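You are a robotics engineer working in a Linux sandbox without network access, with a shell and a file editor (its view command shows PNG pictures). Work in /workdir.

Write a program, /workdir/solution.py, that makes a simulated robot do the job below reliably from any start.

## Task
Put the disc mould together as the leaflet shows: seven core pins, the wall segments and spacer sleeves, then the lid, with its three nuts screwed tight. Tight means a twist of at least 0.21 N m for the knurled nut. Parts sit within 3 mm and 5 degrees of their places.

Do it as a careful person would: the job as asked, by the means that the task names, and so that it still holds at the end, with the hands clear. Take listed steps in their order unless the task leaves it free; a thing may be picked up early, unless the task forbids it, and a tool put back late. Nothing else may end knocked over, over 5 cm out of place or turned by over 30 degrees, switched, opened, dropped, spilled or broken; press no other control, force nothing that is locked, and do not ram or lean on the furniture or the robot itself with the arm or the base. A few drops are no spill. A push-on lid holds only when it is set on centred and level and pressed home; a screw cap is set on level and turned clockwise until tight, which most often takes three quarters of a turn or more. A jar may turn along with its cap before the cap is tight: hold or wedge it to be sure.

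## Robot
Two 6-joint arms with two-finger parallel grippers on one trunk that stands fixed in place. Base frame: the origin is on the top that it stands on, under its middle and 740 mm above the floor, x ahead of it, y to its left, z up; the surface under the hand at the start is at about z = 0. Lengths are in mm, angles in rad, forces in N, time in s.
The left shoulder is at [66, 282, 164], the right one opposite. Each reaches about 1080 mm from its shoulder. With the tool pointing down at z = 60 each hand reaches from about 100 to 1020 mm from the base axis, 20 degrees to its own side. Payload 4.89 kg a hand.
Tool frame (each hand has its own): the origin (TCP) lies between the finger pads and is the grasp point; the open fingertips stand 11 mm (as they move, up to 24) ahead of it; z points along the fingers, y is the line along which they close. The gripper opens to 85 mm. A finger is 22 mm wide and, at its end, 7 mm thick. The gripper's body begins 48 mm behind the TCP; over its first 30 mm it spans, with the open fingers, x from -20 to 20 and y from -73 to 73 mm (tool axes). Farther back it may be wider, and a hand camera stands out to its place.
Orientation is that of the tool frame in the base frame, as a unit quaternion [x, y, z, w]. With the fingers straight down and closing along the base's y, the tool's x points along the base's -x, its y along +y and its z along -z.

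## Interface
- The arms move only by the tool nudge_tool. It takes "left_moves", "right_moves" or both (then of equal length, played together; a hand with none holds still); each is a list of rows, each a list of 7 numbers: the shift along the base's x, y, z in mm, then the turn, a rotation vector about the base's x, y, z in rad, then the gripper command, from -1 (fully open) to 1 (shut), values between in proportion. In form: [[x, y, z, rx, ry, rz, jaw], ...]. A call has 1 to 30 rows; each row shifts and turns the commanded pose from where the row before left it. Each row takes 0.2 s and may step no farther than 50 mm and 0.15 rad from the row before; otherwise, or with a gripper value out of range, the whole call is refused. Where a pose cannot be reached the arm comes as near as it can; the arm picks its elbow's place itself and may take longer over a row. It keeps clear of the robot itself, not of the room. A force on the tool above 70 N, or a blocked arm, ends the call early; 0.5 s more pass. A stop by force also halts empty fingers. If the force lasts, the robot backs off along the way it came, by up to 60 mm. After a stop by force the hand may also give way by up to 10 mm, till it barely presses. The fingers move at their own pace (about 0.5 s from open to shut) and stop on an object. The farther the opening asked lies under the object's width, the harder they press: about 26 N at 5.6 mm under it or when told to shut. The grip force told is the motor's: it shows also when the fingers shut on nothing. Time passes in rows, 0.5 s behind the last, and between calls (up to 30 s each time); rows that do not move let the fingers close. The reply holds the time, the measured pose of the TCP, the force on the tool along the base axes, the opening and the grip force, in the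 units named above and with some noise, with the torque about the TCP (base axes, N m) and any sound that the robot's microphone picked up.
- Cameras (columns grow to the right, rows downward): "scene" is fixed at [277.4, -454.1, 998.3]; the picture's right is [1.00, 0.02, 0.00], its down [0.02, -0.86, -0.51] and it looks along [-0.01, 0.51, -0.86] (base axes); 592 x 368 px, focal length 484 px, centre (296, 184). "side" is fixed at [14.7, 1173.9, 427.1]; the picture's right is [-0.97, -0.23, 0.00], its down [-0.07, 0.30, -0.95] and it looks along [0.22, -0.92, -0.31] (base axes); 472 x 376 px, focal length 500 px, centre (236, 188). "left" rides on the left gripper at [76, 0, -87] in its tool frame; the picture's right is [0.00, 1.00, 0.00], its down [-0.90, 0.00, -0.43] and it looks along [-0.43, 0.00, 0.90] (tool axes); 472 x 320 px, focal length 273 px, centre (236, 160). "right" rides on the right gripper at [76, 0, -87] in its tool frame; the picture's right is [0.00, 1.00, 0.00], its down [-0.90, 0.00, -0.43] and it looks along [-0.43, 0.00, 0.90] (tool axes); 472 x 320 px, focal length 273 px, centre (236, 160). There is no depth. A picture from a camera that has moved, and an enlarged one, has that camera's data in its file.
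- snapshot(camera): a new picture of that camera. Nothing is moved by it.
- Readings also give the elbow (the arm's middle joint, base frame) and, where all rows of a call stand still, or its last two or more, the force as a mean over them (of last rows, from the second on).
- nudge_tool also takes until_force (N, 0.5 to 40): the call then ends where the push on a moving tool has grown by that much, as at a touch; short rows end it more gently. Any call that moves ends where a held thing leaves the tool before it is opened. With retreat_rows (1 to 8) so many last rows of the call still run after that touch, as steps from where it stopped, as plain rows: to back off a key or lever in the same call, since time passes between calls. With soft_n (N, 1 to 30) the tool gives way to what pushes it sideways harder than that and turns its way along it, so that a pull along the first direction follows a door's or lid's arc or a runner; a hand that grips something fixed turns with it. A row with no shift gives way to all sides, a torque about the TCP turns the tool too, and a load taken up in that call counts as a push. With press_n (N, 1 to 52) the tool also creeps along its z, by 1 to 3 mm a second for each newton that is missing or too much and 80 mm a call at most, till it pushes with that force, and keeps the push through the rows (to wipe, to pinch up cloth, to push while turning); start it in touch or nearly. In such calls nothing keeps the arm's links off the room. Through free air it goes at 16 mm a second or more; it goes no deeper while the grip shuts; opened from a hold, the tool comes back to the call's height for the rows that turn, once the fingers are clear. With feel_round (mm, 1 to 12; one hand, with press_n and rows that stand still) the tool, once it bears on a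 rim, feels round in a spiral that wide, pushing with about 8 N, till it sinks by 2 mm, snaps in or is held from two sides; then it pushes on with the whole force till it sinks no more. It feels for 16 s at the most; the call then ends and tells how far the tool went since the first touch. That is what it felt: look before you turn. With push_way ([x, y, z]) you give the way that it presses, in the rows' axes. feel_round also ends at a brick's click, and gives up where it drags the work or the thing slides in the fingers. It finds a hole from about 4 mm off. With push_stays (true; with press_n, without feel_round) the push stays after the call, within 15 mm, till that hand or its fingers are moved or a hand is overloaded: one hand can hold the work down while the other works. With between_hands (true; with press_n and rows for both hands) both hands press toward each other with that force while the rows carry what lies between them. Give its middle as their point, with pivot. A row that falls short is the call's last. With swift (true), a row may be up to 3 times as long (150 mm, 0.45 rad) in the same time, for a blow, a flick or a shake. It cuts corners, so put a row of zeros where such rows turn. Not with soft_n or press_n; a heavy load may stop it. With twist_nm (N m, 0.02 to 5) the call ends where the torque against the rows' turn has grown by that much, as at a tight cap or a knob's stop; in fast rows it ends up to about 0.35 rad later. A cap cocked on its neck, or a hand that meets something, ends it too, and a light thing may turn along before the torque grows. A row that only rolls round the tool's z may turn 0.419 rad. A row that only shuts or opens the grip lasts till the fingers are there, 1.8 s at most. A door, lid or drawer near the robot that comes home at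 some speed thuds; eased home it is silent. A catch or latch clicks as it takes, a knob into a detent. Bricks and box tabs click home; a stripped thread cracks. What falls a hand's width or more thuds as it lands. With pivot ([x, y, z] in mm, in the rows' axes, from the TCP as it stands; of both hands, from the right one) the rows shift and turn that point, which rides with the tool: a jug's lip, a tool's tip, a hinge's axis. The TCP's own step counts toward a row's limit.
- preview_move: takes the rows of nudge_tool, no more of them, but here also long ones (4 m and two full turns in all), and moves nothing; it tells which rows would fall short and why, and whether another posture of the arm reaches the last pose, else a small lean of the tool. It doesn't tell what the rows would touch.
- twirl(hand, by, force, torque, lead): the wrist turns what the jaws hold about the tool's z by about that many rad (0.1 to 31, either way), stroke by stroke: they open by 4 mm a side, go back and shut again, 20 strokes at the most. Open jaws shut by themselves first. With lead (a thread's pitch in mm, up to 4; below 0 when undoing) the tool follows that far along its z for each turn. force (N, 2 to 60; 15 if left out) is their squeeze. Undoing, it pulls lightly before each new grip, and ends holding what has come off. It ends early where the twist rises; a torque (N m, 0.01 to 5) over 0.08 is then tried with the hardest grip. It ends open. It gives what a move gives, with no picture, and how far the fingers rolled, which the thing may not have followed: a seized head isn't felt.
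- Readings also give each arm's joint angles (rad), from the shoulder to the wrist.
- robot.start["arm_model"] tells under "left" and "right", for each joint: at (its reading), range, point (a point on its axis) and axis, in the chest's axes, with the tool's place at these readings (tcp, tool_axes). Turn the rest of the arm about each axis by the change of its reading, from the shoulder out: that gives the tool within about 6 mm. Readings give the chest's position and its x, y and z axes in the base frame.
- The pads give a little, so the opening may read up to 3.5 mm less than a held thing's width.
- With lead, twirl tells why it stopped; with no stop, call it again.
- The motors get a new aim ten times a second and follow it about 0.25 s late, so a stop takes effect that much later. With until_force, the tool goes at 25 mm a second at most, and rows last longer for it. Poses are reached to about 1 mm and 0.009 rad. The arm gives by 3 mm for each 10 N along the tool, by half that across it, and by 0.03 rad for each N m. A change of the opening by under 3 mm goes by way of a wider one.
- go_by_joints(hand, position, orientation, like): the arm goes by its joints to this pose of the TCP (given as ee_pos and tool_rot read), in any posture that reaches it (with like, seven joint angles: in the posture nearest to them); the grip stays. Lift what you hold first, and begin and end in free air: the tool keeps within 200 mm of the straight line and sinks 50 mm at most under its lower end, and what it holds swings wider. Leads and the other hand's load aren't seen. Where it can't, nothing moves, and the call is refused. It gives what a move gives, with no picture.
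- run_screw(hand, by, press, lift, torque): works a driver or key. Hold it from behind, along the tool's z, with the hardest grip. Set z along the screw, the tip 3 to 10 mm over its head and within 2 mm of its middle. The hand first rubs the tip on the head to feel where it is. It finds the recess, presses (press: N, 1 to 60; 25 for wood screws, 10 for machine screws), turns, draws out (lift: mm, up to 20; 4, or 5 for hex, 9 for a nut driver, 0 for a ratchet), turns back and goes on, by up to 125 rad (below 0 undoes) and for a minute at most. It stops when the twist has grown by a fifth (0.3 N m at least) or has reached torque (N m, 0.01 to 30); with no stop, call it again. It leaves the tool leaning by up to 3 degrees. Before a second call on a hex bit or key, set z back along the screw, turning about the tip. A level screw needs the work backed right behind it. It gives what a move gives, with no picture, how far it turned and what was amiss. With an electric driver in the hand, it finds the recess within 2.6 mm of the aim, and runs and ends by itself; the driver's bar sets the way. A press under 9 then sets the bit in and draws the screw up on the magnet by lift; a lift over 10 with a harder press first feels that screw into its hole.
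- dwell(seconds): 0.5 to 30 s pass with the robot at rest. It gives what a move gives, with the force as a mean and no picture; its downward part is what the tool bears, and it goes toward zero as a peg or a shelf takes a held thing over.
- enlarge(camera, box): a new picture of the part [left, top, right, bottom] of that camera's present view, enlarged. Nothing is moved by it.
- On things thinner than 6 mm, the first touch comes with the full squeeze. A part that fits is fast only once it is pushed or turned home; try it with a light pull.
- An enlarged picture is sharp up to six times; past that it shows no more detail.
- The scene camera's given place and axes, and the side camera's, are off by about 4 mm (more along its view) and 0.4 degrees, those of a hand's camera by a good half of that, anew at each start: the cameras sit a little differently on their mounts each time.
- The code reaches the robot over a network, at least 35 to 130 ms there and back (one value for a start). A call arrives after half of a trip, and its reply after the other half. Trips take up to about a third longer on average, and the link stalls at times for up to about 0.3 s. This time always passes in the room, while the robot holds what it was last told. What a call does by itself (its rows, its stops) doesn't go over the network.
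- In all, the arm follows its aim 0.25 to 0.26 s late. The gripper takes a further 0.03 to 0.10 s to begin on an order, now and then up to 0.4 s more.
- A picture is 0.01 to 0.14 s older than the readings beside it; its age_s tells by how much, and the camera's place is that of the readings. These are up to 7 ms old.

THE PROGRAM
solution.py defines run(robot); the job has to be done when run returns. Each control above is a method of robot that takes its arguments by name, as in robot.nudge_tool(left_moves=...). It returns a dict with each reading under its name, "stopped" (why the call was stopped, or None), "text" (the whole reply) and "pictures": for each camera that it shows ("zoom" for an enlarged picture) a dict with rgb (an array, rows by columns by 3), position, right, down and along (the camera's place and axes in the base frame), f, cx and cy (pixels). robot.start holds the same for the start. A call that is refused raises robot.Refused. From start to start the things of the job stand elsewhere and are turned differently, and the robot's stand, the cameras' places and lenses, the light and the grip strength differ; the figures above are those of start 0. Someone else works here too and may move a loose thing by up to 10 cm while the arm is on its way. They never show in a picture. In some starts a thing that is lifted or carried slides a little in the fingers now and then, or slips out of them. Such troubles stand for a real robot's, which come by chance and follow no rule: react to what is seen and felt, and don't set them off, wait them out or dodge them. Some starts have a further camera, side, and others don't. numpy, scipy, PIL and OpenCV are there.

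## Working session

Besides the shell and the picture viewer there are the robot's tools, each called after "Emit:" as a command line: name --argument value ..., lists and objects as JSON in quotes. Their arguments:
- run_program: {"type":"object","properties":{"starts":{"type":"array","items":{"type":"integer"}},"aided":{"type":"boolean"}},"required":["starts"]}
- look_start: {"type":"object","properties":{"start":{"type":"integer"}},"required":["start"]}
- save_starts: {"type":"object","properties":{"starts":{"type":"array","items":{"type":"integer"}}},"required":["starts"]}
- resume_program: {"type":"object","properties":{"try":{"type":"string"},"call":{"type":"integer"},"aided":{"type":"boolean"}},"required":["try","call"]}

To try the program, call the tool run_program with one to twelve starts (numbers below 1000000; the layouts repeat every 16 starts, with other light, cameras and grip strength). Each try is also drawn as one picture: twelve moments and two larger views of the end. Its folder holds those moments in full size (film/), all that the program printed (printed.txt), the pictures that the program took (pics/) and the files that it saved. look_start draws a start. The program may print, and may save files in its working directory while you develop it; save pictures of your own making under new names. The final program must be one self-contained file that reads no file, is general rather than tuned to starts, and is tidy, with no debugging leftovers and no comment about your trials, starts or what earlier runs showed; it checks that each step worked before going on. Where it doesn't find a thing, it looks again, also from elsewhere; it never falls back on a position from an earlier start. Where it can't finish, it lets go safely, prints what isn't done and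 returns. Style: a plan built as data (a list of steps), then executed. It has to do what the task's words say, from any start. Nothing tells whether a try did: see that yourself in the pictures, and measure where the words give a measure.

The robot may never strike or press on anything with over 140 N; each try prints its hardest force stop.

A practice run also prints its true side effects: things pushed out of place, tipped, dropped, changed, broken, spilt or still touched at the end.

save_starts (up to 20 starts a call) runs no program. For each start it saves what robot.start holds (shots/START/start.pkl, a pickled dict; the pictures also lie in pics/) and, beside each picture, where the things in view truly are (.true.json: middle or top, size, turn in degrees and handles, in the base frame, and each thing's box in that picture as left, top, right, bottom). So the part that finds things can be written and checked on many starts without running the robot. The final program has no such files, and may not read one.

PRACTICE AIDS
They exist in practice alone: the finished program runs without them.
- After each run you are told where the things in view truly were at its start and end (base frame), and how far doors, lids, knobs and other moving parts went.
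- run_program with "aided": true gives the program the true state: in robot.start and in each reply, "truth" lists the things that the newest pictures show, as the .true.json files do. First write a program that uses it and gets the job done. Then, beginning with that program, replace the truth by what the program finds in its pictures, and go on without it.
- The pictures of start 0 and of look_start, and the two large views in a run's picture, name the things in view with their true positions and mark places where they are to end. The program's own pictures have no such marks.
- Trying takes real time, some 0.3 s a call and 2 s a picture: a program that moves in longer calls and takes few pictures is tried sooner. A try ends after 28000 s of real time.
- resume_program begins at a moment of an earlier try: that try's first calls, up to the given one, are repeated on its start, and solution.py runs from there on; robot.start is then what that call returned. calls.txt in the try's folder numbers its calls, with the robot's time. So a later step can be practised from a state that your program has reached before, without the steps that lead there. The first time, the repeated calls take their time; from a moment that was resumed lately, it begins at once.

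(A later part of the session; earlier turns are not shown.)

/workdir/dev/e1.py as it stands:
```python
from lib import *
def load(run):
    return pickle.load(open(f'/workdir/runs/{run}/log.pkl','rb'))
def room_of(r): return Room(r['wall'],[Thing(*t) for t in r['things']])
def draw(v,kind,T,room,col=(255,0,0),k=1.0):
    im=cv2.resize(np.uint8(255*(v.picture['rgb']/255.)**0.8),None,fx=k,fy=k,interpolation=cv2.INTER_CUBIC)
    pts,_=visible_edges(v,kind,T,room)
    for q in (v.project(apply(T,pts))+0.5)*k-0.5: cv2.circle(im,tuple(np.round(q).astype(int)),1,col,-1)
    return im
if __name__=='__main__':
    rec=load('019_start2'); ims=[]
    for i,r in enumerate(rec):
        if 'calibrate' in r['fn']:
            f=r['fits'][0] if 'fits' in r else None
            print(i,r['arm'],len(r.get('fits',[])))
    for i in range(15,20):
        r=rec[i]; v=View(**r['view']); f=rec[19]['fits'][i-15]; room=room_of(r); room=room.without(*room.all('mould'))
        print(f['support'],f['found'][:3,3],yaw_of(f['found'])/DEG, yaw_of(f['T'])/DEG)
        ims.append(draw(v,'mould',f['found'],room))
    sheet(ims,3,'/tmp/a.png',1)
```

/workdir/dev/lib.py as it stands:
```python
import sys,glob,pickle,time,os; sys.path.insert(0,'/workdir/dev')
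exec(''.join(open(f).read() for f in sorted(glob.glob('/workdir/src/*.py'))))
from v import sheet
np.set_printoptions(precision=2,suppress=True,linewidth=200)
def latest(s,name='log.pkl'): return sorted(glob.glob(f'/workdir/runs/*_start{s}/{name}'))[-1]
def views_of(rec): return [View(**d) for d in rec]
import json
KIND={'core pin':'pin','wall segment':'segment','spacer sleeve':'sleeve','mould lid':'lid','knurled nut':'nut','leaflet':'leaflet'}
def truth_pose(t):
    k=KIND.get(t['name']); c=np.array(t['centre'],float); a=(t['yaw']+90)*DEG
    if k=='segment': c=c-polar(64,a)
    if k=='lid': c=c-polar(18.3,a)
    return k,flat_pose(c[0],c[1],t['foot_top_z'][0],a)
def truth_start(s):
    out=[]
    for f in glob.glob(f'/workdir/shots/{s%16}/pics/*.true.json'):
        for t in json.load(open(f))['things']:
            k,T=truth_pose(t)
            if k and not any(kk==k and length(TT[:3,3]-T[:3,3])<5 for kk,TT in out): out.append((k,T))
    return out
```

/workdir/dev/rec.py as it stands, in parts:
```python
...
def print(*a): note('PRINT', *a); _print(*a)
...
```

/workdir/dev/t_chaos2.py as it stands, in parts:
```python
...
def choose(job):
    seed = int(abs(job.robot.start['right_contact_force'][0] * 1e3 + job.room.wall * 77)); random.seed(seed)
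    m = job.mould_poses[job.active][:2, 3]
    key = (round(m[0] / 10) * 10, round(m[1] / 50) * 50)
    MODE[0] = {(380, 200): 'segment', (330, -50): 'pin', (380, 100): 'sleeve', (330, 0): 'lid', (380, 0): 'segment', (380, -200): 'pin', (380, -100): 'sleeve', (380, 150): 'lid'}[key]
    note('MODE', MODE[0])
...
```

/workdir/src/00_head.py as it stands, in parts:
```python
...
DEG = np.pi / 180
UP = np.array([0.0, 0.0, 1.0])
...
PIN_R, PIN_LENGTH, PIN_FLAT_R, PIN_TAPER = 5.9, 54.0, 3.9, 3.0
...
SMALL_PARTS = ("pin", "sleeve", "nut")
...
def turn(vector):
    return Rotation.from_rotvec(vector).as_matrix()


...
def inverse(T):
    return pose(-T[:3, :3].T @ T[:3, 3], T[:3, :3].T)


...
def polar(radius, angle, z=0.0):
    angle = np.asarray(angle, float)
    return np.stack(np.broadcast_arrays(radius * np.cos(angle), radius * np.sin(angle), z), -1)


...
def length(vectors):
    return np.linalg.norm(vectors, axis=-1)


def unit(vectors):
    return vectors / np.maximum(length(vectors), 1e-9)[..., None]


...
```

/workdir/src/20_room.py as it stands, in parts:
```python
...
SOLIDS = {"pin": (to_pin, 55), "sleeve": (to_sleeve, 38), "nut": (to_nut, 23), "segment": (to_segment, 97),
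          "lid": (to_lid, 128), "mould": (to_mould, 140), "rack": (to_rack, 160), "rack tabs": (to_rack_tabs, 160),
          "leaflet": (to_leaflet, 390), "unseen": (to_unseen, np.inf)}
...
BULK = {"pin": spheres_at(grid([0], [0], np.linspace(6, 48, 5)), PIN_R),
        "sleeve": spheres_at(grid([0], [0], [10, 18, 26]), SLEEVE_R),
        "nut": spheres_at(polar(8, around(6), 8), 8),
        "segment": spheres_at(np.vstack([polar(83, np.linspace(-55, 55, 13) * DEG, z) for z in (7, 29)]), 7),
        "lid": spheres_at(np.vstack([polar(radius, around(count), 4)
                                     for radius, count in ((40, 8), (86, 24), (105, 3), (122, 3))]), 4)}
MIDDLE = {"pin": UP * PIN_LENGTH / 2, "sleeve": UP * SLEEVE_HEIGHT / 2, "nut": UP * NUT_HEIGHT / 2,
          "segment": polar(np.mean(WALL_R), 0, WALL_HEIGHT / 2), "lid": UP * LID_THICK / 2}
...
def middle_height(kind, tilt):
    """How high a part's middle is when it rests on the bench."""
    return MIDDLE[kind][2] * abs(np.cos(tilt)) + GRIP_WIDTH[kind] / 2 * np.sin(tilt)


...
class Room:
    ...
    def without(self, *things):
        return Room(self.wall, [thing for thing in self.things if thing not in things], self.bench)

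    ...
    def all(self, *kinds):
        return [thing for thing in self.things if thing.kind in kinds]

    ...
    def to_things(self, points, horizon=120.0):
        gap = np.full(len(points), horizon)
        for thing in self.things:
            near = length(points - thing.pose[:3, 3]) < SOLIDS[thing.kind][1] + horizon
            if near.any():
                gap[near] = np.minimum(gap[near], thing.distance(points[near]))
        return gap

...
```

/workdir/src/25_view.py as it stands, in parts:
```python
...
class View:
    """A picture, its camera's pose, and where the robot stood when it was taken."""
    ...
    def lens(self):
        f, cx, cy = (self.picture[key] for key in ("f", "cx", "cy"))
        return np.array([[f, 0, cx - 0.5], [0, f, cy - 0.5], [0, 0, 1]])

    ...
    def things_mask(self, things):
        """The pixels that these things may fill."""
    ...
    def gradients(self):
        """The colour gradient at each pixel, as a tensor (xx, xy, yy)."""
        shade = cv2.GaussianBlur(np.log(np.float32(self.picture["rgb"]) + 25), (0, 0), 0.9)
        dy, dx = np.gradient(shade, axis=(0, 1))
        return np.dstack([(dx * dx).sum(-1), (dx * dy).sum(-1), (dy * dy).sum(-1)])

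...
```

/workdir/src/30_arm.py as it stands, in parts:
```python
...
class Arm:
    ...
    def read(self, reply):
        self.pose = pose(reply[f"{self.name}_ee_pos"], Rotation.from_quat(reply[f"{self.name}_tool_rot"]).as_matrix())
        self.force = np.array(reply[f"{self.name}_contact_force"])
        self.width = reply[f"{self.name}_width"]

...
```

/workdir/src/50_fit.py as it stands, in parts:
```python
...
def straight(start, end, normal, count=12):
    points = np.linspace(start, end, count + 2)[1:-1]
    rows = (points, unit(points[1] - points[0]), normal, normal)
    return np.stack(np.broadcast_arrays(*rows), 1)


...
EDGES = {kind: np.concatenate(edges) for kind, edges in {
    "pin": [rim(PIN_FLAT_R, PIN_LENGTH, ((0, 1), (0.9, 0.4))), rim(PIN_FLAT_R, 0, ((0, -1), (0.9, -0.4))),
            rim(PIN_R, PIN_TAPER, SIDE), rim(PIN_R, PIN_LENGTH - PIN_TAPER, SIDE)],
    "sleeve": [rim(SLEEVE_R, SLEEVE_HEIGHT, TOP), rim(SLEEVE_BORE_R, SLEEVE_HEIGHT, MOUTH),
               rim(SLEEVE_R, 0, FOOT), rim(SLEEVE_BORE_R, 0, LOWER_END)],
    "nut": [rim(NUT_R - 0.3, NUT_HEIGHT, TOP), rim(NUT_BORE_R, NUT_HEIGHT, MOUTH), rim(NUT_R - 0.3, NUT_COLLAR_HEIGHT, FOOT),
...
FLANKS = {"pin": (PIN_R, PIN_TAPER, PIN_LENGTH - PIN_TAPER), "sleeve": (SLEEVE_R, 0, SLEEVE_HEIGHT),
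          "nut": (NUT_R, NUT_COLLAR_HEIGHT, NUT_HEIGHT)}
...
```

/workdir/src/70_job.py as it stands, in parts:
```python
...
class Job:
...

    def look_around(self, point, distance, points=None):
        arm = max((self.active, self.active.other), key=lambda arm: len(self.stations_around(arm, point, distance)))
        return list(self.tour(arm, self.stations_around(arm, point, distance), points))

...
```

View /tmp/a.png

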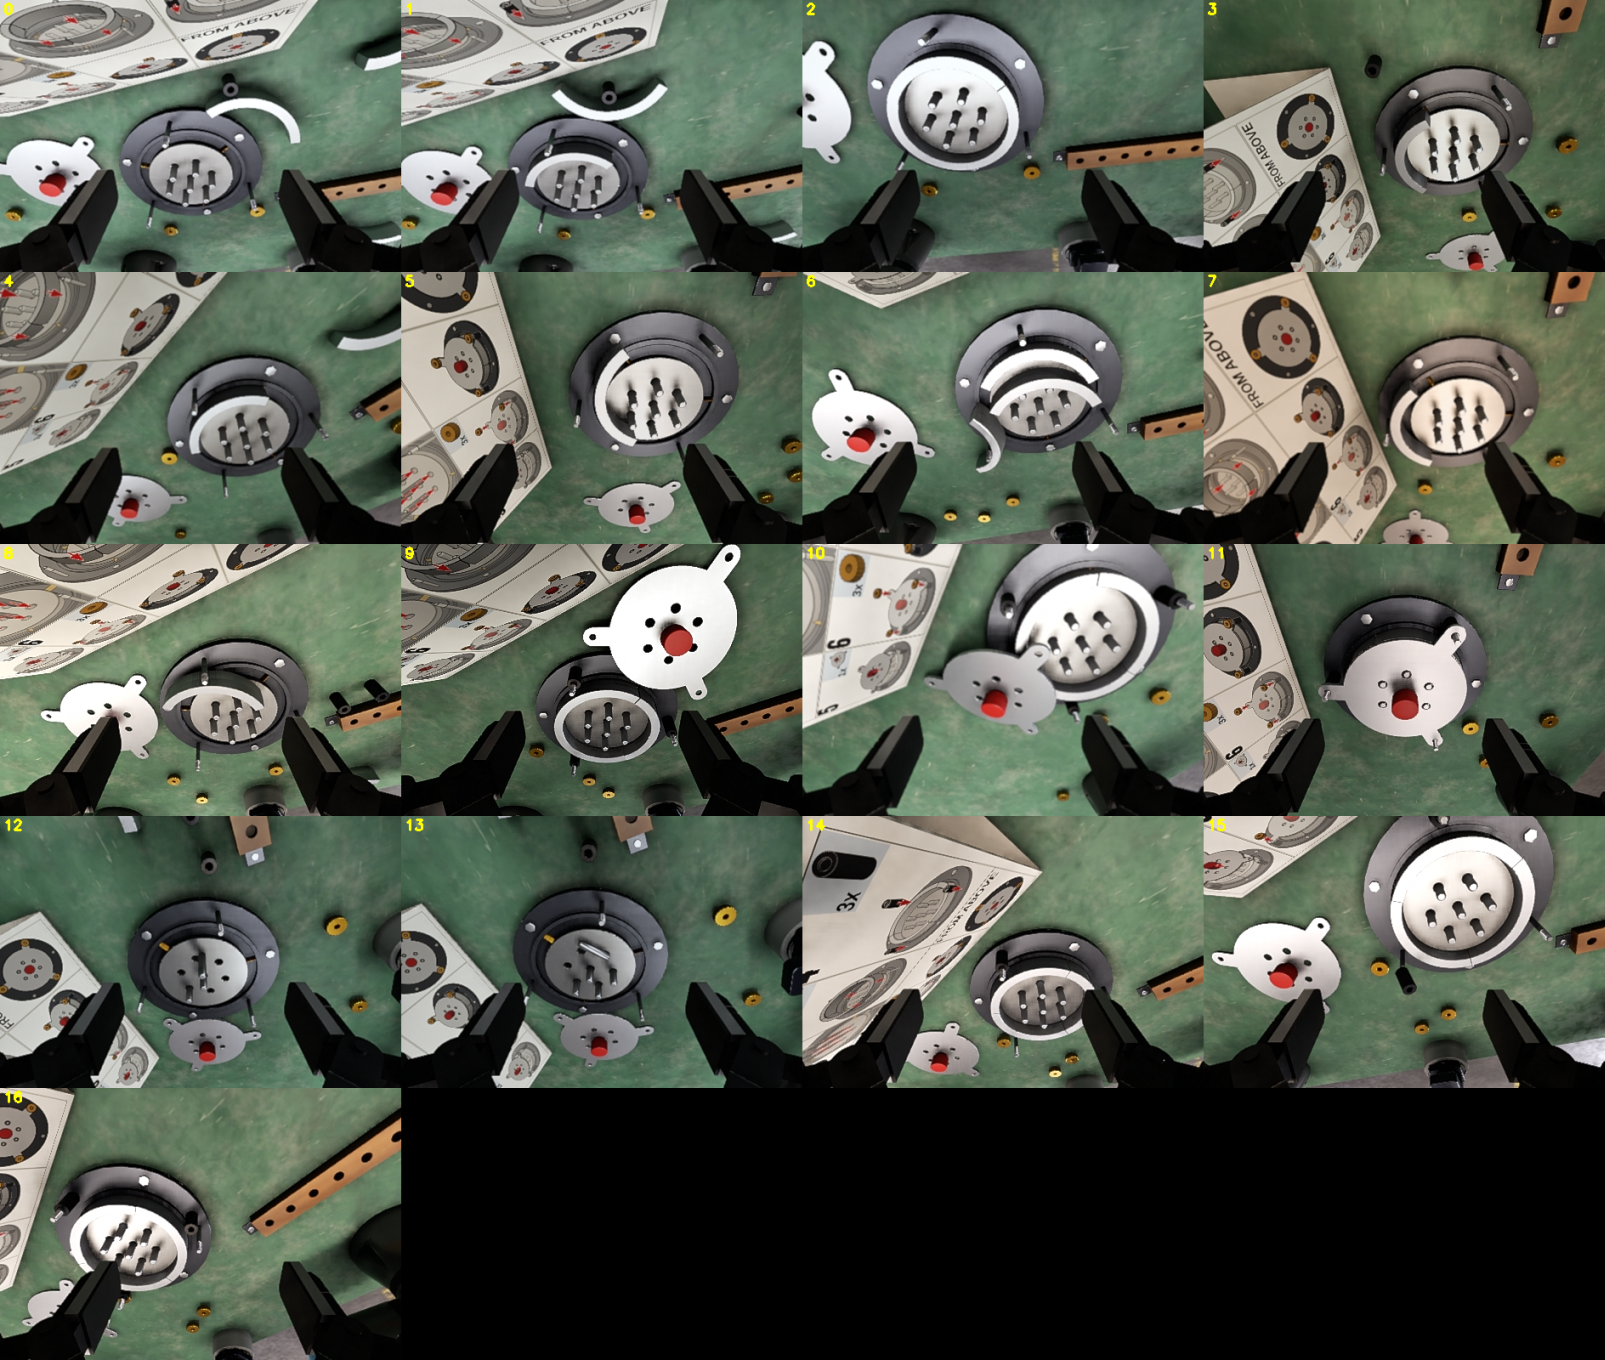

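```bash
cd /workdir; for s in 1 9 17 11; do echo "--- $s $(grep -m1 ' camera ' runs/019_start$s/log.txt | sed 's/.*mould//')"; grep -E "DROP|PRINT|LEADS|FREE|no pick|let go.*tilt [1-9]|picked.*lean -?[1-9][0-9]" runs/019_start$s/log.txt | awk '/DROP segment/{exit} {print}' | cut -c1-170 | head -40; done; grep -c "slipped out" runs/019*/printed.txt
```

```text
--- 1  [330.32 -50.51   0.     0.     0.     0.37] 0.74
 257.2  133 DROP pin [-12.02 -44.11 159.5 ] to go 83.74
 259.6  136 PRINT fit pin 3: a pin was dropped on purpose
 274.5  145 LEADS #30 pin 3 near [318.1 -94.4  32. ] [[-45.0, 66.0, 48.0], [102.0, -132.0, 9.0], [-78.0, -51.0, 51.0]]
 310.9  160 FREE #34 pin 3 at [ 102. -132.    9.] support 0.12 [ 114.62 -107.42   16.09] tilt 79.64 truth [317.0, -93.0, 53.0] t0
 364.6  170 FREE #36 pin 2 at [-78. -51.  51.] support 0.27 [-63.04 -49.22  81.08] tilt 0.0 truth [317.0, -93.0, 53.0] t0
 395.0  181 FREE #39 pin 3 at [318.1 -94.4  32. ] support 0.57 [316.9  -92.65  53.38] tilt 0.0 truth [317.0, -93.0, 53.0] t0
 506.6  238 DROP pin [-32.72 -20.11 143.6 ] to go 1.56
 508.9  241 PRINT fit pin 5: a pin was dropped on purpose
 523.9  250 LEADS #50 pin 3 near [297.4 -70.4  32. ] [[24.0, -51.0, 81.0], [102.0, -132.0, 9.0], [75.0, -120.0, 9.0]]
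 558.3  260 FREE #52 pin 2 at [ 24. -51.  81.] support 0.11 [ 11.38 -73.87  67.87] tilt 73.74 truth [297.0, -31.0, 31.0] t0
 579.9  270 FREE #55 pin 3 at [ 102. -132.    9.] support 0.11 [ 111.54 -111.48   19.07] tilt 90.0 truth [309.0, -86.0, 32.0] t90
 629.3  282 FREE #58 pin 3 at [  75. -120.    9.] support 0.11 [  81.68 -126.36   48.55] tilt 22.26 truth [309.0, -86.0, 32.0] t90
 674.6  292 FREE #61 pin 3 at [297.4 -70.4  32. ] support 0.0 truth [309.0, -86.0, 32.0] t90
 794.9  349 LEADS #77 pin 16 near [297.4 -70.4  32. ] [[-69.0, -54.0, 66.0], [-90.0, -312.0, 27.0], [-69.0, 114.0, 66.0]]
 827.0  358 FREE #79 pin 2 at [-69. -54.  66.] support 0.24 [-37.51 -47.67  72.79] tilt 78.41 truth [297.0, -31.0, 31.0] t0
 861.5  369 FREE #82 pin 3 at [ -90. -312.   27.] support 0.17 [ -95.23 -318.11   30.87] tilt 78.63 truth [205.0, -426.0, 32.0] t0
 918.2  382 FREE #85 pin 3 at [-69. 114.  66.] support 0.19 [-52.01  88.21  94.7 ] tilt 79.14 truth [297.0, -31.0, 31.0] t0
 957.2  393 picked pin left lean 14.81 cost 1.83 w 12.0
1058.5  438 picked pin right lean -29.6 cost 2.99 w 12.0
1088.8  457 LEADS #98 pin 3 near [362.94 -69.44   4.  ] [[-57.0, -129.0, 57.0], [-78.0, -33.0, 30.0]]
1110.5  467 FREE #101 pin 3 at [ -57. -129.   57.] support 0.2 [ -40.71 -151.74   36.23] tilt 90.0 truth [282.0, -66.0, 32.0] t90
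1159.5  480 FREE #105 pin 3 at [362.94 -69.44   4.  ] support 0.18 [355.6  -55.97  38.65] tilt 44.01 truth [330.0, -88.0, 31.0] t0
1276.2  537 LEADS #121 pin 16 near [362.94 -69.44   4.  ] [[-57.0, -51.0, 81.0], [-63.0, 324.0, 66.0], [-93.0, -234.0, 33.0]]
1325.7  552 FREE #125 pin 3 at [ -93. -234.   33.] support 0.24 [-109.63 -260.06   11.24] tilt 90.0 truth [282.0, -66.0, 32.0] t90
1325.7  552 PRINT fit pin 7: did not find a loose pin
1363.7  557 PRINT Not done: fit pin 7, fit segment 1, fit segment 2, fit segment 3, fit sleeve 1, fit sleeve 2, fit sleeve 3, fit lid 1, fit nut 1, fit nut 2
--- 9  [ 380.8  -200.37    0.      0.      0.     -0.93] 0.62
 256.8  132 picked pin left lean 15.26 cost 1.62 w 12.0
 261.0  134 DROP pin [ -1.4   39.27 160.1 ] to go 12.99
 263.6  137 PRINT fit pin 3: a pin was dropped on purpose
 278.3  146 LEADS #30 pin 3 near [ 378.8 -160.3   32. ] [[519.0, 15.0, 9.0], [324.0, 36.0, 18.0], [462.0, 15.0, 63.0]]
 301.1  156 FREE #33 pin 3 at [519.  15.   9.] support 0.08 [497.74  46.66  14.17] tilt 71.72 truth [413.0, -181.0, 31.0] t0
 341.1  166 FREE #36 pin 3 at [324.  36.  18.] support 0.22 [326.16  27.76   6.  ] tilt 90.0 truth [389.0, -179.0, 32.0] t90
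 383.1  176 FREE #39 pin 3 at [462.  15.  63.] support 0.2 [444.48 -16.72  87.2 ] tilt 76.55 truth [413.0, -181.0, 31.0] t0
 421.2  186 FREE #42 pin 3 at [ 378.8 -160.3   32. ] support 0.63 [ 390.83 -179.63   31.12] tilt 90.0 truth [389.0, -179.0, 32.0] t90
 470.4  201 picked pin right lean 29.74 cost 5.29 w 12.0
 556.6  259 DROP pin [-26.3  -38.13 147.5 ] to go 20.85
 559.0  262 PRINT fit pin 5: a pin was dropped on purpose
 574.2  271 LEADS #54 pin 3 near [ 353.9 -237.7   32. ] [[294.0, -321.0, 9.0], [390.0, -342.0, 9.0], [-3.0, -132.0, 42.0]]
 595.7  281 FREE #57 pin 3 at [ 294. -321.    9.] support 0.34 [ 318.64 -303.96   34.34] tilt 15.99 None
 638.8  291 FREE #60 pin 3 at [ 390. -342.    9.] support 0.22 [ 356.75 -331.76    9.59] tilt 90.0 None
 679.6  301 FREE #63 pin 3 at [  -3. -132.   42.] support 0.1 [ -27.08 -108.     65.5 ] tilt 90.0 None
 719.5  312 FREE #66 pin 3 at [ 353.9 -237.7   32. ] support 0.76 [ 355.   -236.76   52.5 ] tilt 0.0 None
 811.4  364 DROP pin [ 32.5  -18.03 142.8 ] to go 2.3
 813.8  367 PRINT fit pin 7: a pin was dropped on purpose
 829.1  376 LEADS #77 pin 3 near [ 412.7 -217.6   27. ] [[297.0, -321.0, 9.0], [237.0, -234.0, 54.0], [351.0, 6.0, 42.0]]
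 851.6  386 FREE #80 pin 3 at [ 297. -321.    9.] support 0.26 [ 314.98 -304.12   37.71] tilt 0.0 truth [347.0, -219.0, 31.0] t0
 895.7  396 FREE #83 pin 3 at [ 237. -234.   54.] support 0.26 [ 256.21 -203.88   71.3 ] tilt 90.0 truth [347.0, -219.0, 31.0] t0
 940.9  406 FREE #86 pin 3 at [351.   6.  42.] support 0.21 [367.49  11.69  62.12] tilt 45.39 truth [380.0, -162.0, 31.0] t0
 983.5  416 FREE #89 pin 3 at [ 412.7 -217.6   27. ] support 0.67 [ 421.49 -224.15   32.31] tilt 90.0 truth [421.0, -224.0, 32.0] t90
1026.2  427 picked pin right lean 29.97 cost 3.58 w 12.0
1034.6  430 PRINT fit pin 7: a pin slipped out of the right hand
1052.0  441 LEADS #93 pin 3 near [ 580.3  -662.7    32.31] [[618.0, -624.0, 9.0], [567.0, -600.0, 81.0], [771.0, -534.0, 72.0]]
1074.6  451 FREE #96 pin 3 at [ 618. -624.    9.] support 0.46 [ 625.97 -632.63    6.  ] tilt 90.0 truth [626.0, -633.0, 6.0] t90
1109.6  461 picked pin right lean 30.14 cost 2.48 w 12.0
--- 17  [331.36 -49.3    0.     0.     0.    -0.1 ] 0.73
 256.6  133 DROP pin [  1.27  14.43 157.5 ] to go 26.89
 258.9  136 PRINT fit pin 3: a pin was dropped on purpose
 273.7  145 LEADS #30 pin 3 near [331.6 -34.6  32. ] [[102.0, -129.0, 9.0], [78.0, -114.0, 9.0], [-24.0, 99.0, 81.0]]
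 298.1  156 FREE #33 pin 3 at [ 102. -129.    9.] support 0.13 [117.45 -92.21  18.23] tilt 77.55 truth [330.0, -50.0, 31.0] t0
 344.0  167 FREE #36 pin 3 at [  78. -114.    9.] support 0.13 [109.85 -90.08  19.79] tilt 77.06 truth [330.0, -50.0, 31.0] t0
 378.0  174 FREE #38 pin 2 at [-24.  99.  81.] support 0.19 [-31.28  81.65  86.02] tilt 41.22 truth [332.0, -34.0, 53.0] t0
 405.9  184 FREE #41 pin 3 at [331.6 -34.6  32. ] support 0.8 [333.08 -33.55  52.98] tilt 0.0 truth [330.0, -50.0, 31.0] t0
 494.7  236 DROP pin [-32.13 -17.57 145.2 ] to go 1.51
 497.0  239 PRINT fit pin 5: a pin was dropped on purpose
 511.9  248 LEADS #52 pin 3 near [298.2 -66.6  32. ] [[102.0, -129.0, 9.0], [27.0, -345.0, 78.0], [-9.0, -369.0, 60.0]]
 535.9  259 FREE #55 pin 3 at [ 102. -129.    9.] support 0.12 [117.62 -92.    18.78] tilt 78.26 truth [297.0, -69.0, 31.0] t0
 584.9  276 FREE #60 pin 3 at [298.2 -66.6  32. ] support 0.73 [297.98 -68.58  31.12] tilt 0.0 truth [297.0, -69.0, 31.0] t0
 621.1  286 picked pin left lean 15.07 cost 1.82 w 12.0
 662.0  309 picked pin right lean -29.78 cost 2.99 w 12.0
 665.5  311 DROP pin [  60.17 -102.57  144.9 ] to go 92.18
 667.8  314 PRINT fit pin 7: a pin was dropped on purpose
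 681.9  323 LEADS #68 pin 3 near [ 390.5 -151.6   32. ] [[396.0, -189.0, 9.0], [402.0, -147.0, 54.0], [351.0, -201.0, 78.0]]
 703.7  333 FREE #71 pin 3 at [ 396. -189.    9.] support 0.63 [ 397.52 -193.2     6.  ] tilt 90.0 truth [397.0, -194.0, 6.0] t90
 744.3  344 picked pin right lean 30.18 cost 2.59 w 12.0
--- 11  [ 380.08 -101.19    0.      0.      0.      0.19] 0.75
 313.0  172 picked pin left lean -15.14 cost 1.34 w 12.0
 347.1  193 picked pin left lean 14.7 cost 1.66 w 12.0
 445.9  257 PRINT fit segment 2: a segment was not between the fingers
 542.0  321 DROP sleeve [112.48  -0.13 126.3 ] to go 2.73
 544.3  324 PRINT fit sleeve 1: a sleeve was dropped on purpose
 559.4  333 LEADS #58 sleeve 3 near [ 492.9 -100.7   18. ] [[300.0, 36.0, 9.0], [741.0, -342.0, 36.0], [306.0, 6.0, 36.0]]
 581.5  343 FREE #61 sleeve 3 at [300.  36.   9.] support 0.0 truth [493.0, -99.0, 32.0] t0
 609.6  353 FREE #64 sleeve 3 at [306.   6.  36.] support 0.28 [300.28   9.41  37.69] tilt 77.75 truth [493.0, -99.0, 32.0] t0
 647.6  363 FREE #67 sleeve 3 at [ 492.9 -100.7   18. ] support 0.86 [493.78 -99.87  31.93] tilt 0.0 truth [493.0, -99.0, 32.0] t0
 680.8  375 DROP sleeve [-59.12  96.97 129.6 ] to go 2.63
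 683.2  378 PRINT fit sleeve 2: a sleeve was dropped on purpose
 696.2  387 LEADS #72 sleeve 3 near [321.3  -3.6  18. ] [[282.0, 3.0, 54.0], [348.0, 15.0, 63.0], [51.0, -39.0, 72.0]]
 718.8  397 FREE #75 sleeve 3 at [282.   3.  54.] support 0.29 [295.72  -1.94  34.34] tilt 60.91 truth [321.0, -7.0, 83.0] t19
 753.3  407 FREE #78 sleeve 3 at [348.  15.  63.] support 0.45 [322.85  -4.65  76.71] tilt 19.71 truth [321.0, -7.0, 83.0] t19
 818.4  439 DROP sleeve [ -55.02 -101.73  128.8 ] to go 4.01
 820.7  442 PRINT fit sleeve 3: a sleeve was dropped on purpose
 834.3  451 LEADS #86 sleeve 3 near [ 325.4 -202.3   18. ] [[345.0, -222.0, 30.0], [348.0, -198.0, 63.0], [150.0, -54.0, 9.0]]
 857.0  461 FREE #89 sleeve 3 at [ 345. -222.   30.] support 0.79 [ 347.27 -204.43   31.88] tilt 0.0 truth [347.0, -204.0, 32.0] t0
 857.0  461 no pick sleeve [ 347.27 -204.43   31.88]
 857.0  461 no pick sleeve [ 347.27 -204.43   31.88]
 857.0  461 no pick sleeve [ 347.27 -204.43   31.88]
 857.0  461 no pick sleeve [ 347.27 -204.43   31.88]
 857.0  461 no pick sleeve [ 347.27 -204.43   31.88]
 928.1  481 no pick sleeve [ 347.27 -204.43   31.88]
 928.1  481 no pick sleeve [ 347.27 -204.43   31.88]
 928.1  481 no pick sleeve [ 347.27 -204.43   31.88]
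 928.1  481 no pick sleeve [ 347.27 -204.43   31.88]
 928.1  481 no pick sleeve [ 347.27 -204.43   31.88]
 998.1  501 no pick sleeve [ 347.27 -204.43   31.88]
 998.1  501 no pick sleeve [ 347.27 -204.43   31.88]
 998.1  501 no pick sleeve [ 347.27 -204.43   31.88]
 998.1  501 no pick sleeve [ 347.27 -204.43   31.88]
 998.1  501 no pick sleeve [ 347.27 -204.43   31.88]
1061.8  519 no pick sleeve [ 347.27 -204.43   31.88]
1061.8  519 no pick sleeve [ 347.27 -204.43   31.88]
1061.8  519 no pick sleeve [ 347.27 -204.43   31.88]
1061.8  519 no pick sleeve [ 347.27 -204.43   31.88]
1061.8  519 no pick sleeve [ 347.27 -204.43   31.88]
1112.5  535 no pick sleeve [ 347.27 -204.43   31.88]
1112.5  535 no pick sleeve [ 347.27 -204.43   31.88]
runs/019_start0/printed.txt:1
runs/019_start1/printed.txt:0
runs/019_start10/printed.txt:0
runs/019_start11/printed.txt:0
runs/019_start12/printed.txt:0
runs/019_start15/printed.txt:0
runs/019_start17/printed.txt:0
runs/019_start2/printed.txt:2
runs/019_start3/printed.txt:0
runs/019_start5/printed.txt:0
runs/019_start7/printed.txt:0
runs/019_start9/printed.txt:1
```

```bash
cd /workdir/dev; cat > e7.py <<'E'
# dataset: near-search wide views (3) + close views after each loss, with truth
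from e1 import *
import re
cases=[]
def lost_truth(rec,idx,kind,room):
    out=[]
    for q in (rec[j] for j in idx):
        for t in q['truth'] or []:
            if KIND.get(t['name'])!=kind: continue
            c=np.array(t['centre'],float)
            mid=c
            if kind=='segment': mid=c+polar(19,(t['yaw']+90)*DEG)*(1 if t['tilt']<90 else 1)
            if kind=='lid': mid=c-polar(18.3,(t['yaw']+90)*DEG)-UP*16
            if all(length(p.middle-mid)>(8 if kind in SMALL_PARTS else 16) for p in room.all(kind)) and all(length(mid-o[0])>5 for o in out): out.append((mid,t['tilt'],t))
    return out
for f in sorted(glob.glob('/workdir/runs/01[4-9]*/log.pkl')+glob.glob('/workdir/runs/0[2-9]*/log.pkl')):
    run=f.split('/')[-2]; rec=pickle.load(open(f,'rb')); log=open(f.replace('.pkl','.txt')).read()
    for m in re.finditer(r'LEADS #(\d+) (\w+) (\d+) near \[([^\]]*)\]',log):
        i,kind,n=int(m[1]),m[2],int(m[3]); near=np.array(m[4].split(),float)
        if n>3: continue
        room=room_of(rec[i]); tr=lost_truth(rec,range(i-n+1,min(i+13,len(rec))),kind,room) if 0 else lost_truth(rec,range(i-n+1,i+1),kind,room)
        cases.append(dict(run=run,i=i,kind=kind,near=near,views=[q['view'] for q in rec[i-n+1:i+1]],things=rec[i]['things'],wall=rec[i]['wall'],truth=tr,stage='wide'))
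    for i,r in enumerate(rec):
        if r.get('dropped') in ('segment','lid') and i+3<len(rec):
            room=room_of(rec[i+1]); tr=lost_truth(rec,range(i+1,i+4),r['dropped'],room)
            vs=[q['view'] for q in rec[i+1:i+4] if 'look_around' in q['fn']]
            cases.append(dict(run=run,i=i+3,kind=r['dropped'],near=r['ee'][:3,3],views=vs,things=rec[i+1]['things'],wall=r['wall'],truth=tr,stage='wide'))
        if 'free' in r:
            d=r['free']; room=room_of(r)
            cases.append(dict(run=run,i=i,kind=d['kind'],near=d['point'],views=[q['view'] for q in rec[i-d['n']+1:i+1]],things=r['things'],wall=r['wall'],truth=lost_truth(rec,range(i-d['n']+1,i+1),d['kind'],room),stage='close',old=d['support']))
pickle.dump(cases,open('cases.pkl','wb'))
from collections import Counter
print(Counter((c['stage'],c['kind'],len(c['truth'])>0) for c in cases))
for c in cases:
    if c['stage']=='wide': print(c['run'][1:],c['i'],c['kind'],len(c['views']),[(int(length((t[0]-c['near'])[:2])),int(t[0][2]),t[1]) for t in c['truth']],end=' | ')
E
OMP_NUM_THREADS=1 python e7.py; ls -la cases.pkl
```

```text
Counter({('close', 'pin', True): 64, ('close', 'sleeve', True): 49, ('wide', 'pin', True): 34, ('wide', 'sleeve', True): 26, ('close', 'nut', True): 18, ('wide', 'nut', True): 15, ('close', 'nut', False): 9, ('wide', 'segment', True): 9, ('wide', 'nut', False): 7, ('close', 'sleeve', False): 7, ('close', 'pin', False): 7, ('wide', 'lid', True): 3, ('wide', 'sleeve', False): 2, ('wide', 'pin', False): 1})
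14_start1 23 pin 3 [(0, 32, 0)] | 14_start1 33 pin 3 [(18, 26, 90)] | 14_start1 44 sleeve 3 [] | 14_start1 51 sleeve 3 [] | 14_start1 71 nut 3 [] | 14_start1 93 nut 3 [] | 14_start10 23 pin 3 [(91, 6, 90)] | 14_start10 35 pin 3 [(0, 32, 0)] | 14_start10 45 sleeve 3 [(50, 9, 90)] | 14_start10 56 nut 3 [(131, 8, 180)] | 14_start10 68 nut 3 [] | 14_start12 23 pin 3 [(17, 26, 90)] | 14_start12 34 pin 3 [(11, 26, 90)] | 14_start12 45 sleeve 3 [(38, 18, 180)] | 14_start12 55 nut 3 [(11, 8, 180)] | 14_start12 66 nut 2 [] | 14_start2 23 pin 3 [(10, 26, 90)] | 14_start2 34 pin 3 [(39, 6, 90)] | 14_start2 45 sleeve 3 [(81, 9, 90)] | 14_start2 56 nut 3 [(71, 8, 180)] | 14_start2 67 nut 3 [(28, 8, 180)] | 14_start2 84 nut 3 [(147, 8, 180)] | 14_start2 93 nut 3 [(31, 15, 90)] | 14_start3 23 pin 3 [(11, 26, 90)] | 14_start3 34 pin 3 [(18, 26, 90)] | 14_start3 45 sleeve 3 [(28, 9, 90)] | 14_start3 65 nut 3 [(77, 15, 90)] | 14_start3 76 nut 3 [(38, 8, 0)] | 14_start5 23 pin 3 [(103, 6, 90)] | 14_start5 34 pin 3 [(14, 26, 90)] | 14_start5 45 sleeve 3 [(15, 9, 90)] | 14_start5 56 nut 3 [(23, 8, 0)] | 14_start5 66 nut 3 [] | 14_start7 23 pin 3 [(15, 26, 90)] | 14_start7 34 pin 3 [(108, 6, 90)] | 14_start7 45 sleeve 3 [(69, 9, 90)] | 14_start7 80 nut 3 [(117, 8, 180)] | 14_start7 102 nut 3 [(24, 8, 0)] | 14_start9 23 pin 3 [(1, 32, 0)] | 14_start9 33 pin 3 [(0, 32, 0)] | 14_start9 40 pin 3 [(26, 26, 90)] | 14_start9 47 pin 3 [(8, 26, 90)] | 14_start9 58 sleeve 3 [(48, 9, 90)] | 14_start9 65 sleeve 3 [(65, 9, 90)] | 14_start9 103 sleeve 3 [(191, 18, 0), (62, 9, 90)] | 14_start9 116 nut 3 [] | 14_start9 127 nut 2 [(76, 8, 0)] | 14_start9 156 nut 3 [(805, 8, 0)] | 15_start34 70 nut 3 [] | 15_start35 40 pin 2 [(2, 32, 0)] | 15_start41 32 pin 3 [(1, 32, 0)] | 15_start41 60 sleeve 3 [(43, 9, 90)]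 | 15_start41 69 sleeve 3 [(179, 18, 180)] | 15_start41 79 sleeve 3 [(105, 9, 90)] | 15_start41 113 sleeve 3 [(132, 9, 90)] | 15_start43 35 pin 3 [(73, 6, 90)] | 15_start46 53 sleeve 3 [(75, 18, 0)] | 15_start47 58 sleeve 3 [(9, 9, 90)] | 15_start47 65 sleeve 3 [(118, 9, 90)] | 15_start47 73 sleeve 3 [(16, 9, 90)] | 16_start32 26 sleeve 3 [(143, 18, 0)] | 16_start33 43 nut 3 [(55, 8, 0)] | 16_start34 43 nut 3 [(71, 8, 0)] | 19_start0 41 pin 3 [(1, 32, 0)] | 19_start0 52 segment 3 [(112, 18, 0)] | 19_start0 60 segment 3 [(49, 18, 0)] | 19_start0 68 segment 3 [(17, 32, 0)] | 19_start1 30 pin 3 [(1, 53, 0)] | 19_start1 50 pin 3 [(19, 32, 90)] | 19_start1 98 pin 3 [(56, 32, 90), (81, 32, 90)] | 19_start10 49 segment 3 [(30, 43, 4)] | 19_start10 78 segment 3 [(91, 44, 0), (74, 34, 162)] | 19_start11 58 sleeve 3 [(1, 32, 0)] | 19_start11 72 sleeve 3 [(3, 83, 19)] | 19_start11 86 sleeve 3 [(21, 32, 0)] | 19_start12 63 lid 3 [(18, 28, 20)] | 19_start15 45 segment 3 [(28, 39, 0)] | 19_start17 30 pin 3 [(0, 53, 0)] | 19_start17 52 pin 3 [(2, 31, 0)] | 19_start17 68 pin 3 [(42, 6, 90)] | 19_start17 80 segment 3 [(24, 41, 8)] | 19_start2 29 pin 3 [(0, 32, 0)] | 19_start2 48 pin 3 [(51, 6, 90)] | 19_start2 82 pin 3 [(408, 6, 90)] | 19_start3 63 lid 3 [(129, 17, 6)] | 19_start5 45 segment 3 [(21, 35, 7)] | 19_start7 54 sleeve 3 [(50, 9, 90)] | 19_start7 61 sleeve 3 [(30, 9, 90)] | 19_start7 73 sleeve 3 [(1, 32, 0)] | 19_start7 84 sleeve 3 [(58, 9, 90)] | 19_start7 118 sleeve 3 [(54, 9, 90)] | 19_start7 130 lid 3 [(1, 53, 0)] | 19_start9 30 pin 3 [(21, 32, 90)] | 19_start9 54 pin 3 [] | 19_start9 77 pin 3 [(10, 32, 90)] | 19_start9 93 pin 3 [(54, 6, 90)] | 19_start9 105 segment 3 [(22, 32, 0)] | -rw-r--r-- 1 agent agent 339495776 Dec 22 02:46 cases.pkl
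```

```bash
cd /workdir/dev; cat > h1.py <<'E'
from e1 import *
def own_edges(kind, eye):
    edges = EDGES[kind]
    if kind in FLANKS:
        radius, foot, top = FLANKS[kind]
        aside = np.arccos(min(radius / np.hypot(*eye[:2]), 1))
        count = int((top - foot) * length(unit(eye)[:2]) / 1.2) + 2
        for angle in np.arctan2(eye[1], eye[0]) + np.array([-aside, aside]):
            edges = np.concatenate([edges, straight(*polar(radius, angle, np.array([foot, top])), unit(eye), count)])
    sight = unit(eye - edges[:, 0])
    facing = np.einsum("ijk,ik->ij", edges[:, 2:], sight).max(1) > 0.05
    on_rays = edges[:, None, 0] + np.arange(5, 75, 3)[:, None] * sight[:, None]
    return edges[facing & (SOLIDS[kind][0](on_rays).min(1) > -0.7)]

@lru_cache(maxsize=None)
def silhouette(kind, count):
    """points about the middle, and directions"""
    if kind in FLANKS:
        radius, foot, top = FLANKS[kind]
        if kind == 'pin': foot, top = 1, PIN_LENGTH - 1
        half = (top - foot) / 2
        n = max(1, round(count / 2 * half / (half + 1.3 * radius)))
        m = count // 2 - n
        angles = ((np.arange(m) + 0.5) / m - 0.5) * np.pi
        rows = [(np.array([0, s * radius, z]), UP) for s in (-1, 1) for z in ((np.arange(n) + 0.5) / n * 2 - 1) * half]
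        rows += [(s * polar(radius, a, -half), polar(1, a + np.pi / 2)) for s in (-1, 1) for a in angles]
        e = np.array(rows)
    else:
        e = EDGES[kind][:, :2].copy(); e = e[np.linspace(0, len(e), count, endpoint=False).astype(int)]; e[:, 0] -= MIDDLE[kind]
    return np.float32(np.concatenate([e[:, 0], e[:, 0] + 0.2 * e[:, 1]]).T)

class Hunt:
    def __init__(self, views, kind, room):
        self.views, self.kind, self.room = views, kind, room
        known = room.all(*BULK)
        self.tensors = []
        for view in views:
            free = 1 - (view.robot_mask | view.things_mask(known))
            strength = view.gradients[..., :1] + view.gradients[..., 2:] + FAINT ** 2
            self.tensors.append(view.gradients / strength * free[..., None])
    def score(self, middles, axes, blur, count):
        shape = silhouette(self.kind, count)
        total = np.zeros(len(middles), np.float32)
        for view, tensor in zip(self.views, self.tensors):
            to_camera = np.float32(inverse(view.camera))
            scale = view.lens[0, 0] / length(middles.mean(0) - view.camera[:3, 3])
            xx, xy, yy = np.moveaxis(cv2.GaussianBlur(tensor, (0, 0), max(blur * scale, 0.6)), -1, 0)
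            field = np.float32(np.dstack([0.15 * (xx + yy), 0.85 * (yy - xx), -3.4 * xy]))
            f, cx, cy = np.float32(view.lens[[0, 0, 1], [0, 2, 2]])
            for i in range(0, len(middles), 4000):
                c = middles[i:i + 4000] @ to_camera[:3, :3].T + to_camera[:3, 3]
                R = to_camera[:3, :3] @ axes[i:i + 4000]
                if self.kind in FLANKS:
                    z = R[:, :, 2] * -np.sign((R[:, :, 2] * c).sum(1))[:, None]
                    y = unit(np.cross(c, z)); R = np.stack([np.cross(y, z), y, z], -1)
                x, y, z = ((R[:, k] @ shape) + c[:, k:k + 1] for k in range(3))
                z = f / np.maximum(z, 1); u, v = x * z + cx, y * z + cy
                n = shape.shape[1] // 2
                du, dv = u[:, n:] - u[:, :n], v[:, n:] - v[:, :n]
                s = cv2.remap(field, u[:, :n], v[:, :n], cv2.INTER_NEAREST if count < 30 else cv2.INTER_LINEAR)
                uu, vv = du * du, dv * dv
                e = (s[..., 0] + (s[..., 1] * (uu - vv) + s[..., 2] * du * dv) / (uu + vv + 1e-12)).mean(1)
                total[i:i + 4000] += np.sqrt(np.maximum(e, 0) + SOFT) - np.sqrt(SOFT) if SOFT else e
        return total / len(self.views)
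    def possible(self, middles, axes, slack):
        bulk = BULK[self.kind]
        if self.kind == 'lid': bulk = bulk[::2]
        points = np.einsum('nij,mj->nmi', axes, bulk[:, :3] - MIDDLE[self.kind]) + middles[:, None]
        spheres = np.c_[points.reshape(-1, 3), np.tile(bulk[:, 3], len(middles))]
        def gaps(room): return np.minimum(room.to_things(spheres[:, :3], 25), spheres[:, 2]).reshape(len(middles), -1) - bulk[:, 3]
        parts, fixed = gaps(Room(np.inf, self.room.all(*BULK))), gaps(self.room.without(*self.room.all(*BULK)))
        upright = np.abs(axes[:, 2, 2]) > np.cos(25 * DEG) if self.kind != 'segment' else False
        fixed_ok = np.sort(fixed, 1)[:, 1] > -slack - 4 * (self.kind == 'segment')
        return (parts.min(1) > -slack) & (upright | fixed_ok) & (np.minimum(parts, fixed).min(1) < slack + 3)
    def run(self, point, scope, count, blur=2.0, keep=3):
        dice = np.random.default_rng(0); kind = self.kind
        tilt = np.abs(dice.normal(0, 10 * DEG, count))
        if kind in SMALL_PARTS:
            tilt = np.choose(dice.integers(4, size=count), [0, np.pi / 2, np.pi / 2, np.arccos(dice.random(count))])
        lean = polar(tilt, dice.uniform(0, 2 * np.pi, count))
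        axes = np.float32((Rotation.from_rotvec(lean) * Rotation.from_rotvec(polar(0, 0, dice.uniform(0, 2 * np.pi, count)))).as_matrix())
        low = middle_height(kind, tilt) if kind in SMALL_PARTS else MIDDLE[kind][2]
        middles = polar(scope * np.sqrt(dice.random(count)), dice.uniform(0, 2 * np.pi, count), low + np.maximum(dice.uniform(-25, 70, count), 0)) + point * (1, 1, 0)
        # only where something can bear it
        near = self.room.to_things(middles, 130) < {'segment': 90, 'lid': 130}.get(kind, 30)
        middles[~near, 2] = (low * np.ones(count))[~near]
        middles = np.float32(middles)
        size = SOLIDS[kind][1] * (0.5 if kind in SMALL_PARTS else 0.6)
        s = self.score(middles, axes, blur, 20 if kind in SMALL_PARTS else 28)
        best = np.argsort(-s)[:12000]; best = best[self.possible(middles[best], axes[best], 3 + 2 * blur)][:1500]
        middles, axes = middles[best], axes[best]
        for step in np.geomspace(1.5 * blur, 0.4, 10):
            n, k = len(middles), int(min(30000 / len(middles), 150))
            jitter = dice.normal(size=(n, k, 6)) * dice.choice([0, 0.4, 1, 2.5], size=(n, k, 6)) * step; jitter[:, 0] = 0
            m = np.float32(middles[:, None] + jitter[..., :3]).reshape(-1, 3)
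            a = (np.float32(turn(jitter[..., 3:].reshape(-1, 3) / size)).reshape(n, k, 3, 3) @ axes[:, None]).reshape(-1, 3, 3)
            s = self.score(m, a, step * 0.6, 40 if kind in SMALL_PARTS else 80).reshape(n, k)
            pick = s.argmax(1) + k * np.arange(n); s = s.max(1); middles, axes = m[pick], a[pick]
            order = np.argsort(-s); order = order[self.possible(middles[order], axes[order], 3 + step)]
            # a few from each place
            cell = np.unique(np.c_[np.round(middles[order] / 15)], axis=0, return_inverse=True)[1].ravel()
            rank = np.zeros(len(order), int); seen = {}
            for j, c in enumerate(cell): rank[j] = seen[c] = seen.get(c, -1) + 1
            order = order[rank < 8][:max(int(n * 0.65), 40)]
            middles, axes, s = middles[order], axes[order], s[order]
            if not len(order): return []
        out = []
        for sc, m, a in zip(s, middles, axes):
            if all(length(m - o[1]) > 15 for o in out): out.append((sc, m, a))
        return out[:keep]
FAINT = 0.05; SOFT = 0
def load_cases(stage, kinds=None):
    for c in pickle.load(open('/workdir/dev/cases.pkl', 'rb')):
        if c['stage'] == stage and c['truth'] and (not kinds or c['kind'] in kinds):
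            c['views'] = [View(**v) for v in c['views']]; c['room'] = room_of(c); yield c
if __name__ == '__main__':
    half = int(sys.argv[1]); exec(sys.argv[3] if len(sys.argv) > 3 else '')
    for n, c in enumerate(load_cases('wide', sys.argv[2].split(','))):
        if n % 2 != half or min(length((t[0] - c['near'])[:2]) for t in c['truth']) > 150: continue
        t0 = time.time(); r = Hunt(c['views'], c['kind'], c['room']).run(c['near'], 160, 600000, 2.0 if c['kind'] in SMALL_PARTS else 4.0, 4)
        errs = [min(length(m - t[0]) for t in c['truth']) for _, m, _ in r]
        print(c['run'][1:], c['i'], c['kind'], f"z{c['truth'][0][0][2]:.0f} t{c['truth'][0][1]}", ' '.join(f"{'*' if e < 12 else ''}{s:.2f}" + (f"(e{e:.0f} t{np.arccos(np.clip(a[2,2],-1,1))/DEG:.0f})" if e < 12 else '') for e, (s, _, a) in zip(errs, r)), f'{time.time()-t0:.0f}s', flush=True)
E
export OMP_NUM_THREADS=1; (python h1.py 0 pin,segment,lid > /tmp/o1 2>&1 & python h1.py 1 pin,segment,lid > /tmp/o2 2>&1; wait); sort /tmp/o1 /tmp/o2 -k3,3 -s
```

```text
19_start12 63 lid z28 t20 *0.66(e7 t20) 0.40 0.33 0.22 14s
19_start3 63 lid z17 t6 *0.79(e3 t6) 0.17 0.17 0.17 14s
19_start7 130 lid z53 t0 0.40 0.37 0.36 0.36 15s
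14_start1 23 pin z32 t0 0.53 0.51 0.51 0.50 8s
14_start10 23 pin z6 t90 0.52 0.49 0.49 0.48 9s
14_start12 23 pin z26 t90 *0.72(e2 t93) 0.57 0.52 0.50 9s
14_start2 23 pin z26 t90 0.58 *0.57(e2 t77) 0.52 0.52 9s
14_start3 23 pin z26 t90 *0.59(e1 t90) 0.57 0.56 0.56 9s
14_start5 23 pin z6 t90 *0.67(e2 t87) 0.54 0.49 0.49 8s
14_start7 23 pin z26 t90 *0.61(e1 t92) 0.58 0.55 0.53 8s
14_start9 23 pin z32 t0 0.52 0.51 *0.50(e11 t1) 0.48 8s
14_start9 40 pin z26 t90 *0.73(e2 t94) 0.54 0.53 0.52 8s
15_start35 40 pin z32 t0 0.54 0.54 0.53 0.53 6s
15_start43 35 pin z6 t90 0.60 0.58 0.56 0.56 7s
19_start1 50 pin z32 t90 0.61 0.60 0.58 0.56 9s
19_start17 30 pin z53 t0 0.58 0.57 0.57 0.57 9s
19_start17 68 pin z6 t90 *0.70(e3 t92) 0.59 0.54 0.53 9s
19_start2 29 pin z32 t0 0.52 *0.51(e11 t2) 0.49 0.49 9s
19_start9 30 pin z32 t90 0.57 0.55 0.55 0.54 11s
19_start9 93 pin z6 t90 *0.69(e1 t82) 0.46 0.35 8s
14_start1 33 pin z26 t90 *0.65(e3 t83) 0.50 0.49 0.46 9s
14_start10 35 pin z32 t0 *0.54(e0 t3) 0.54 0.50 0.49 9s
14_start12 34 pin z26 t90 *0.67(e2 t90) 0.51 0.46 0.41 9s
14_start2 34 pin z6 t90 0.62 *0.59(e3 t86) 0.59 0.55 8s
14_start3 34 pin z26 t90 *0.74(e1 t89) 0.51 0.51 0.50 9s
14_start5 34 pin z26 t90 *0.72(e2 t94) 0.51 0.50 0.50 8s
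14_start7 34 pin z6 t90 *0.70(e2 t91) 0.51 0.50 0.50 8s
14_start9 33 pin z32 t0 0.54 0.52 0.52 0.50 9s
14_start9 47 pin z26 t90 *0.68(e2 t96) 0.53 0.53 0.52 8s
15_start41 32 pin z32 t0 *0.52(e11 t3) 0.49 0.48 0.48 7s
19_start0 41 pin z32 t0 *0.60(e12 t1) 0.51 0.50 0.49 6s
19_start1 30 pin z53 t0 *0.60(e1 t2) 0.59 0.56 0.55 10s
19_start1 98 pin z32 t90 0.59 0.57 0.55 0.54 11s
19_start17 52 pin z31 t0 0.60 0.59 0.56 0.56 9s
19_start2 48 pin z6 t90 *0.61(e2 t97) 0.56 0.50 0.49 9s
19_start9 77 pin z32 t90 *0.63(e1 t91) 0.60 0.59 0.58 10s
19_start0 52 segment z18 t0 0.79 0.75 0.74 0.74 11s
19_start0 68 segment z32 t0 *0.64(e4 t1) 0.48 0.47 0.43 13s
19_start10 49 segment z43 t4 *0.79(e2 t3) 0.60 0.59 0.58 11s
19_start5 45 segment z35 t7 *0.85(e2 t7) 0.61 0.60 0.57 13s
19_start0 60 segment z18 t0 0.71 0.70 0.67 0.67 11s
19_start10 78 segment z44 t0 0.77 0.60 0.60 12s
19_start15 45 segment z39 t0 *0.88(e1 t1) 0.67 0.65 0.58 13s
19_start17 80 segment z41 t8 *0.73(e2 t6) 0.57 0.53 0.52 11s
19_start9 105 segment z32 t0 *0.56(e5 t7) 0.47 11s
```

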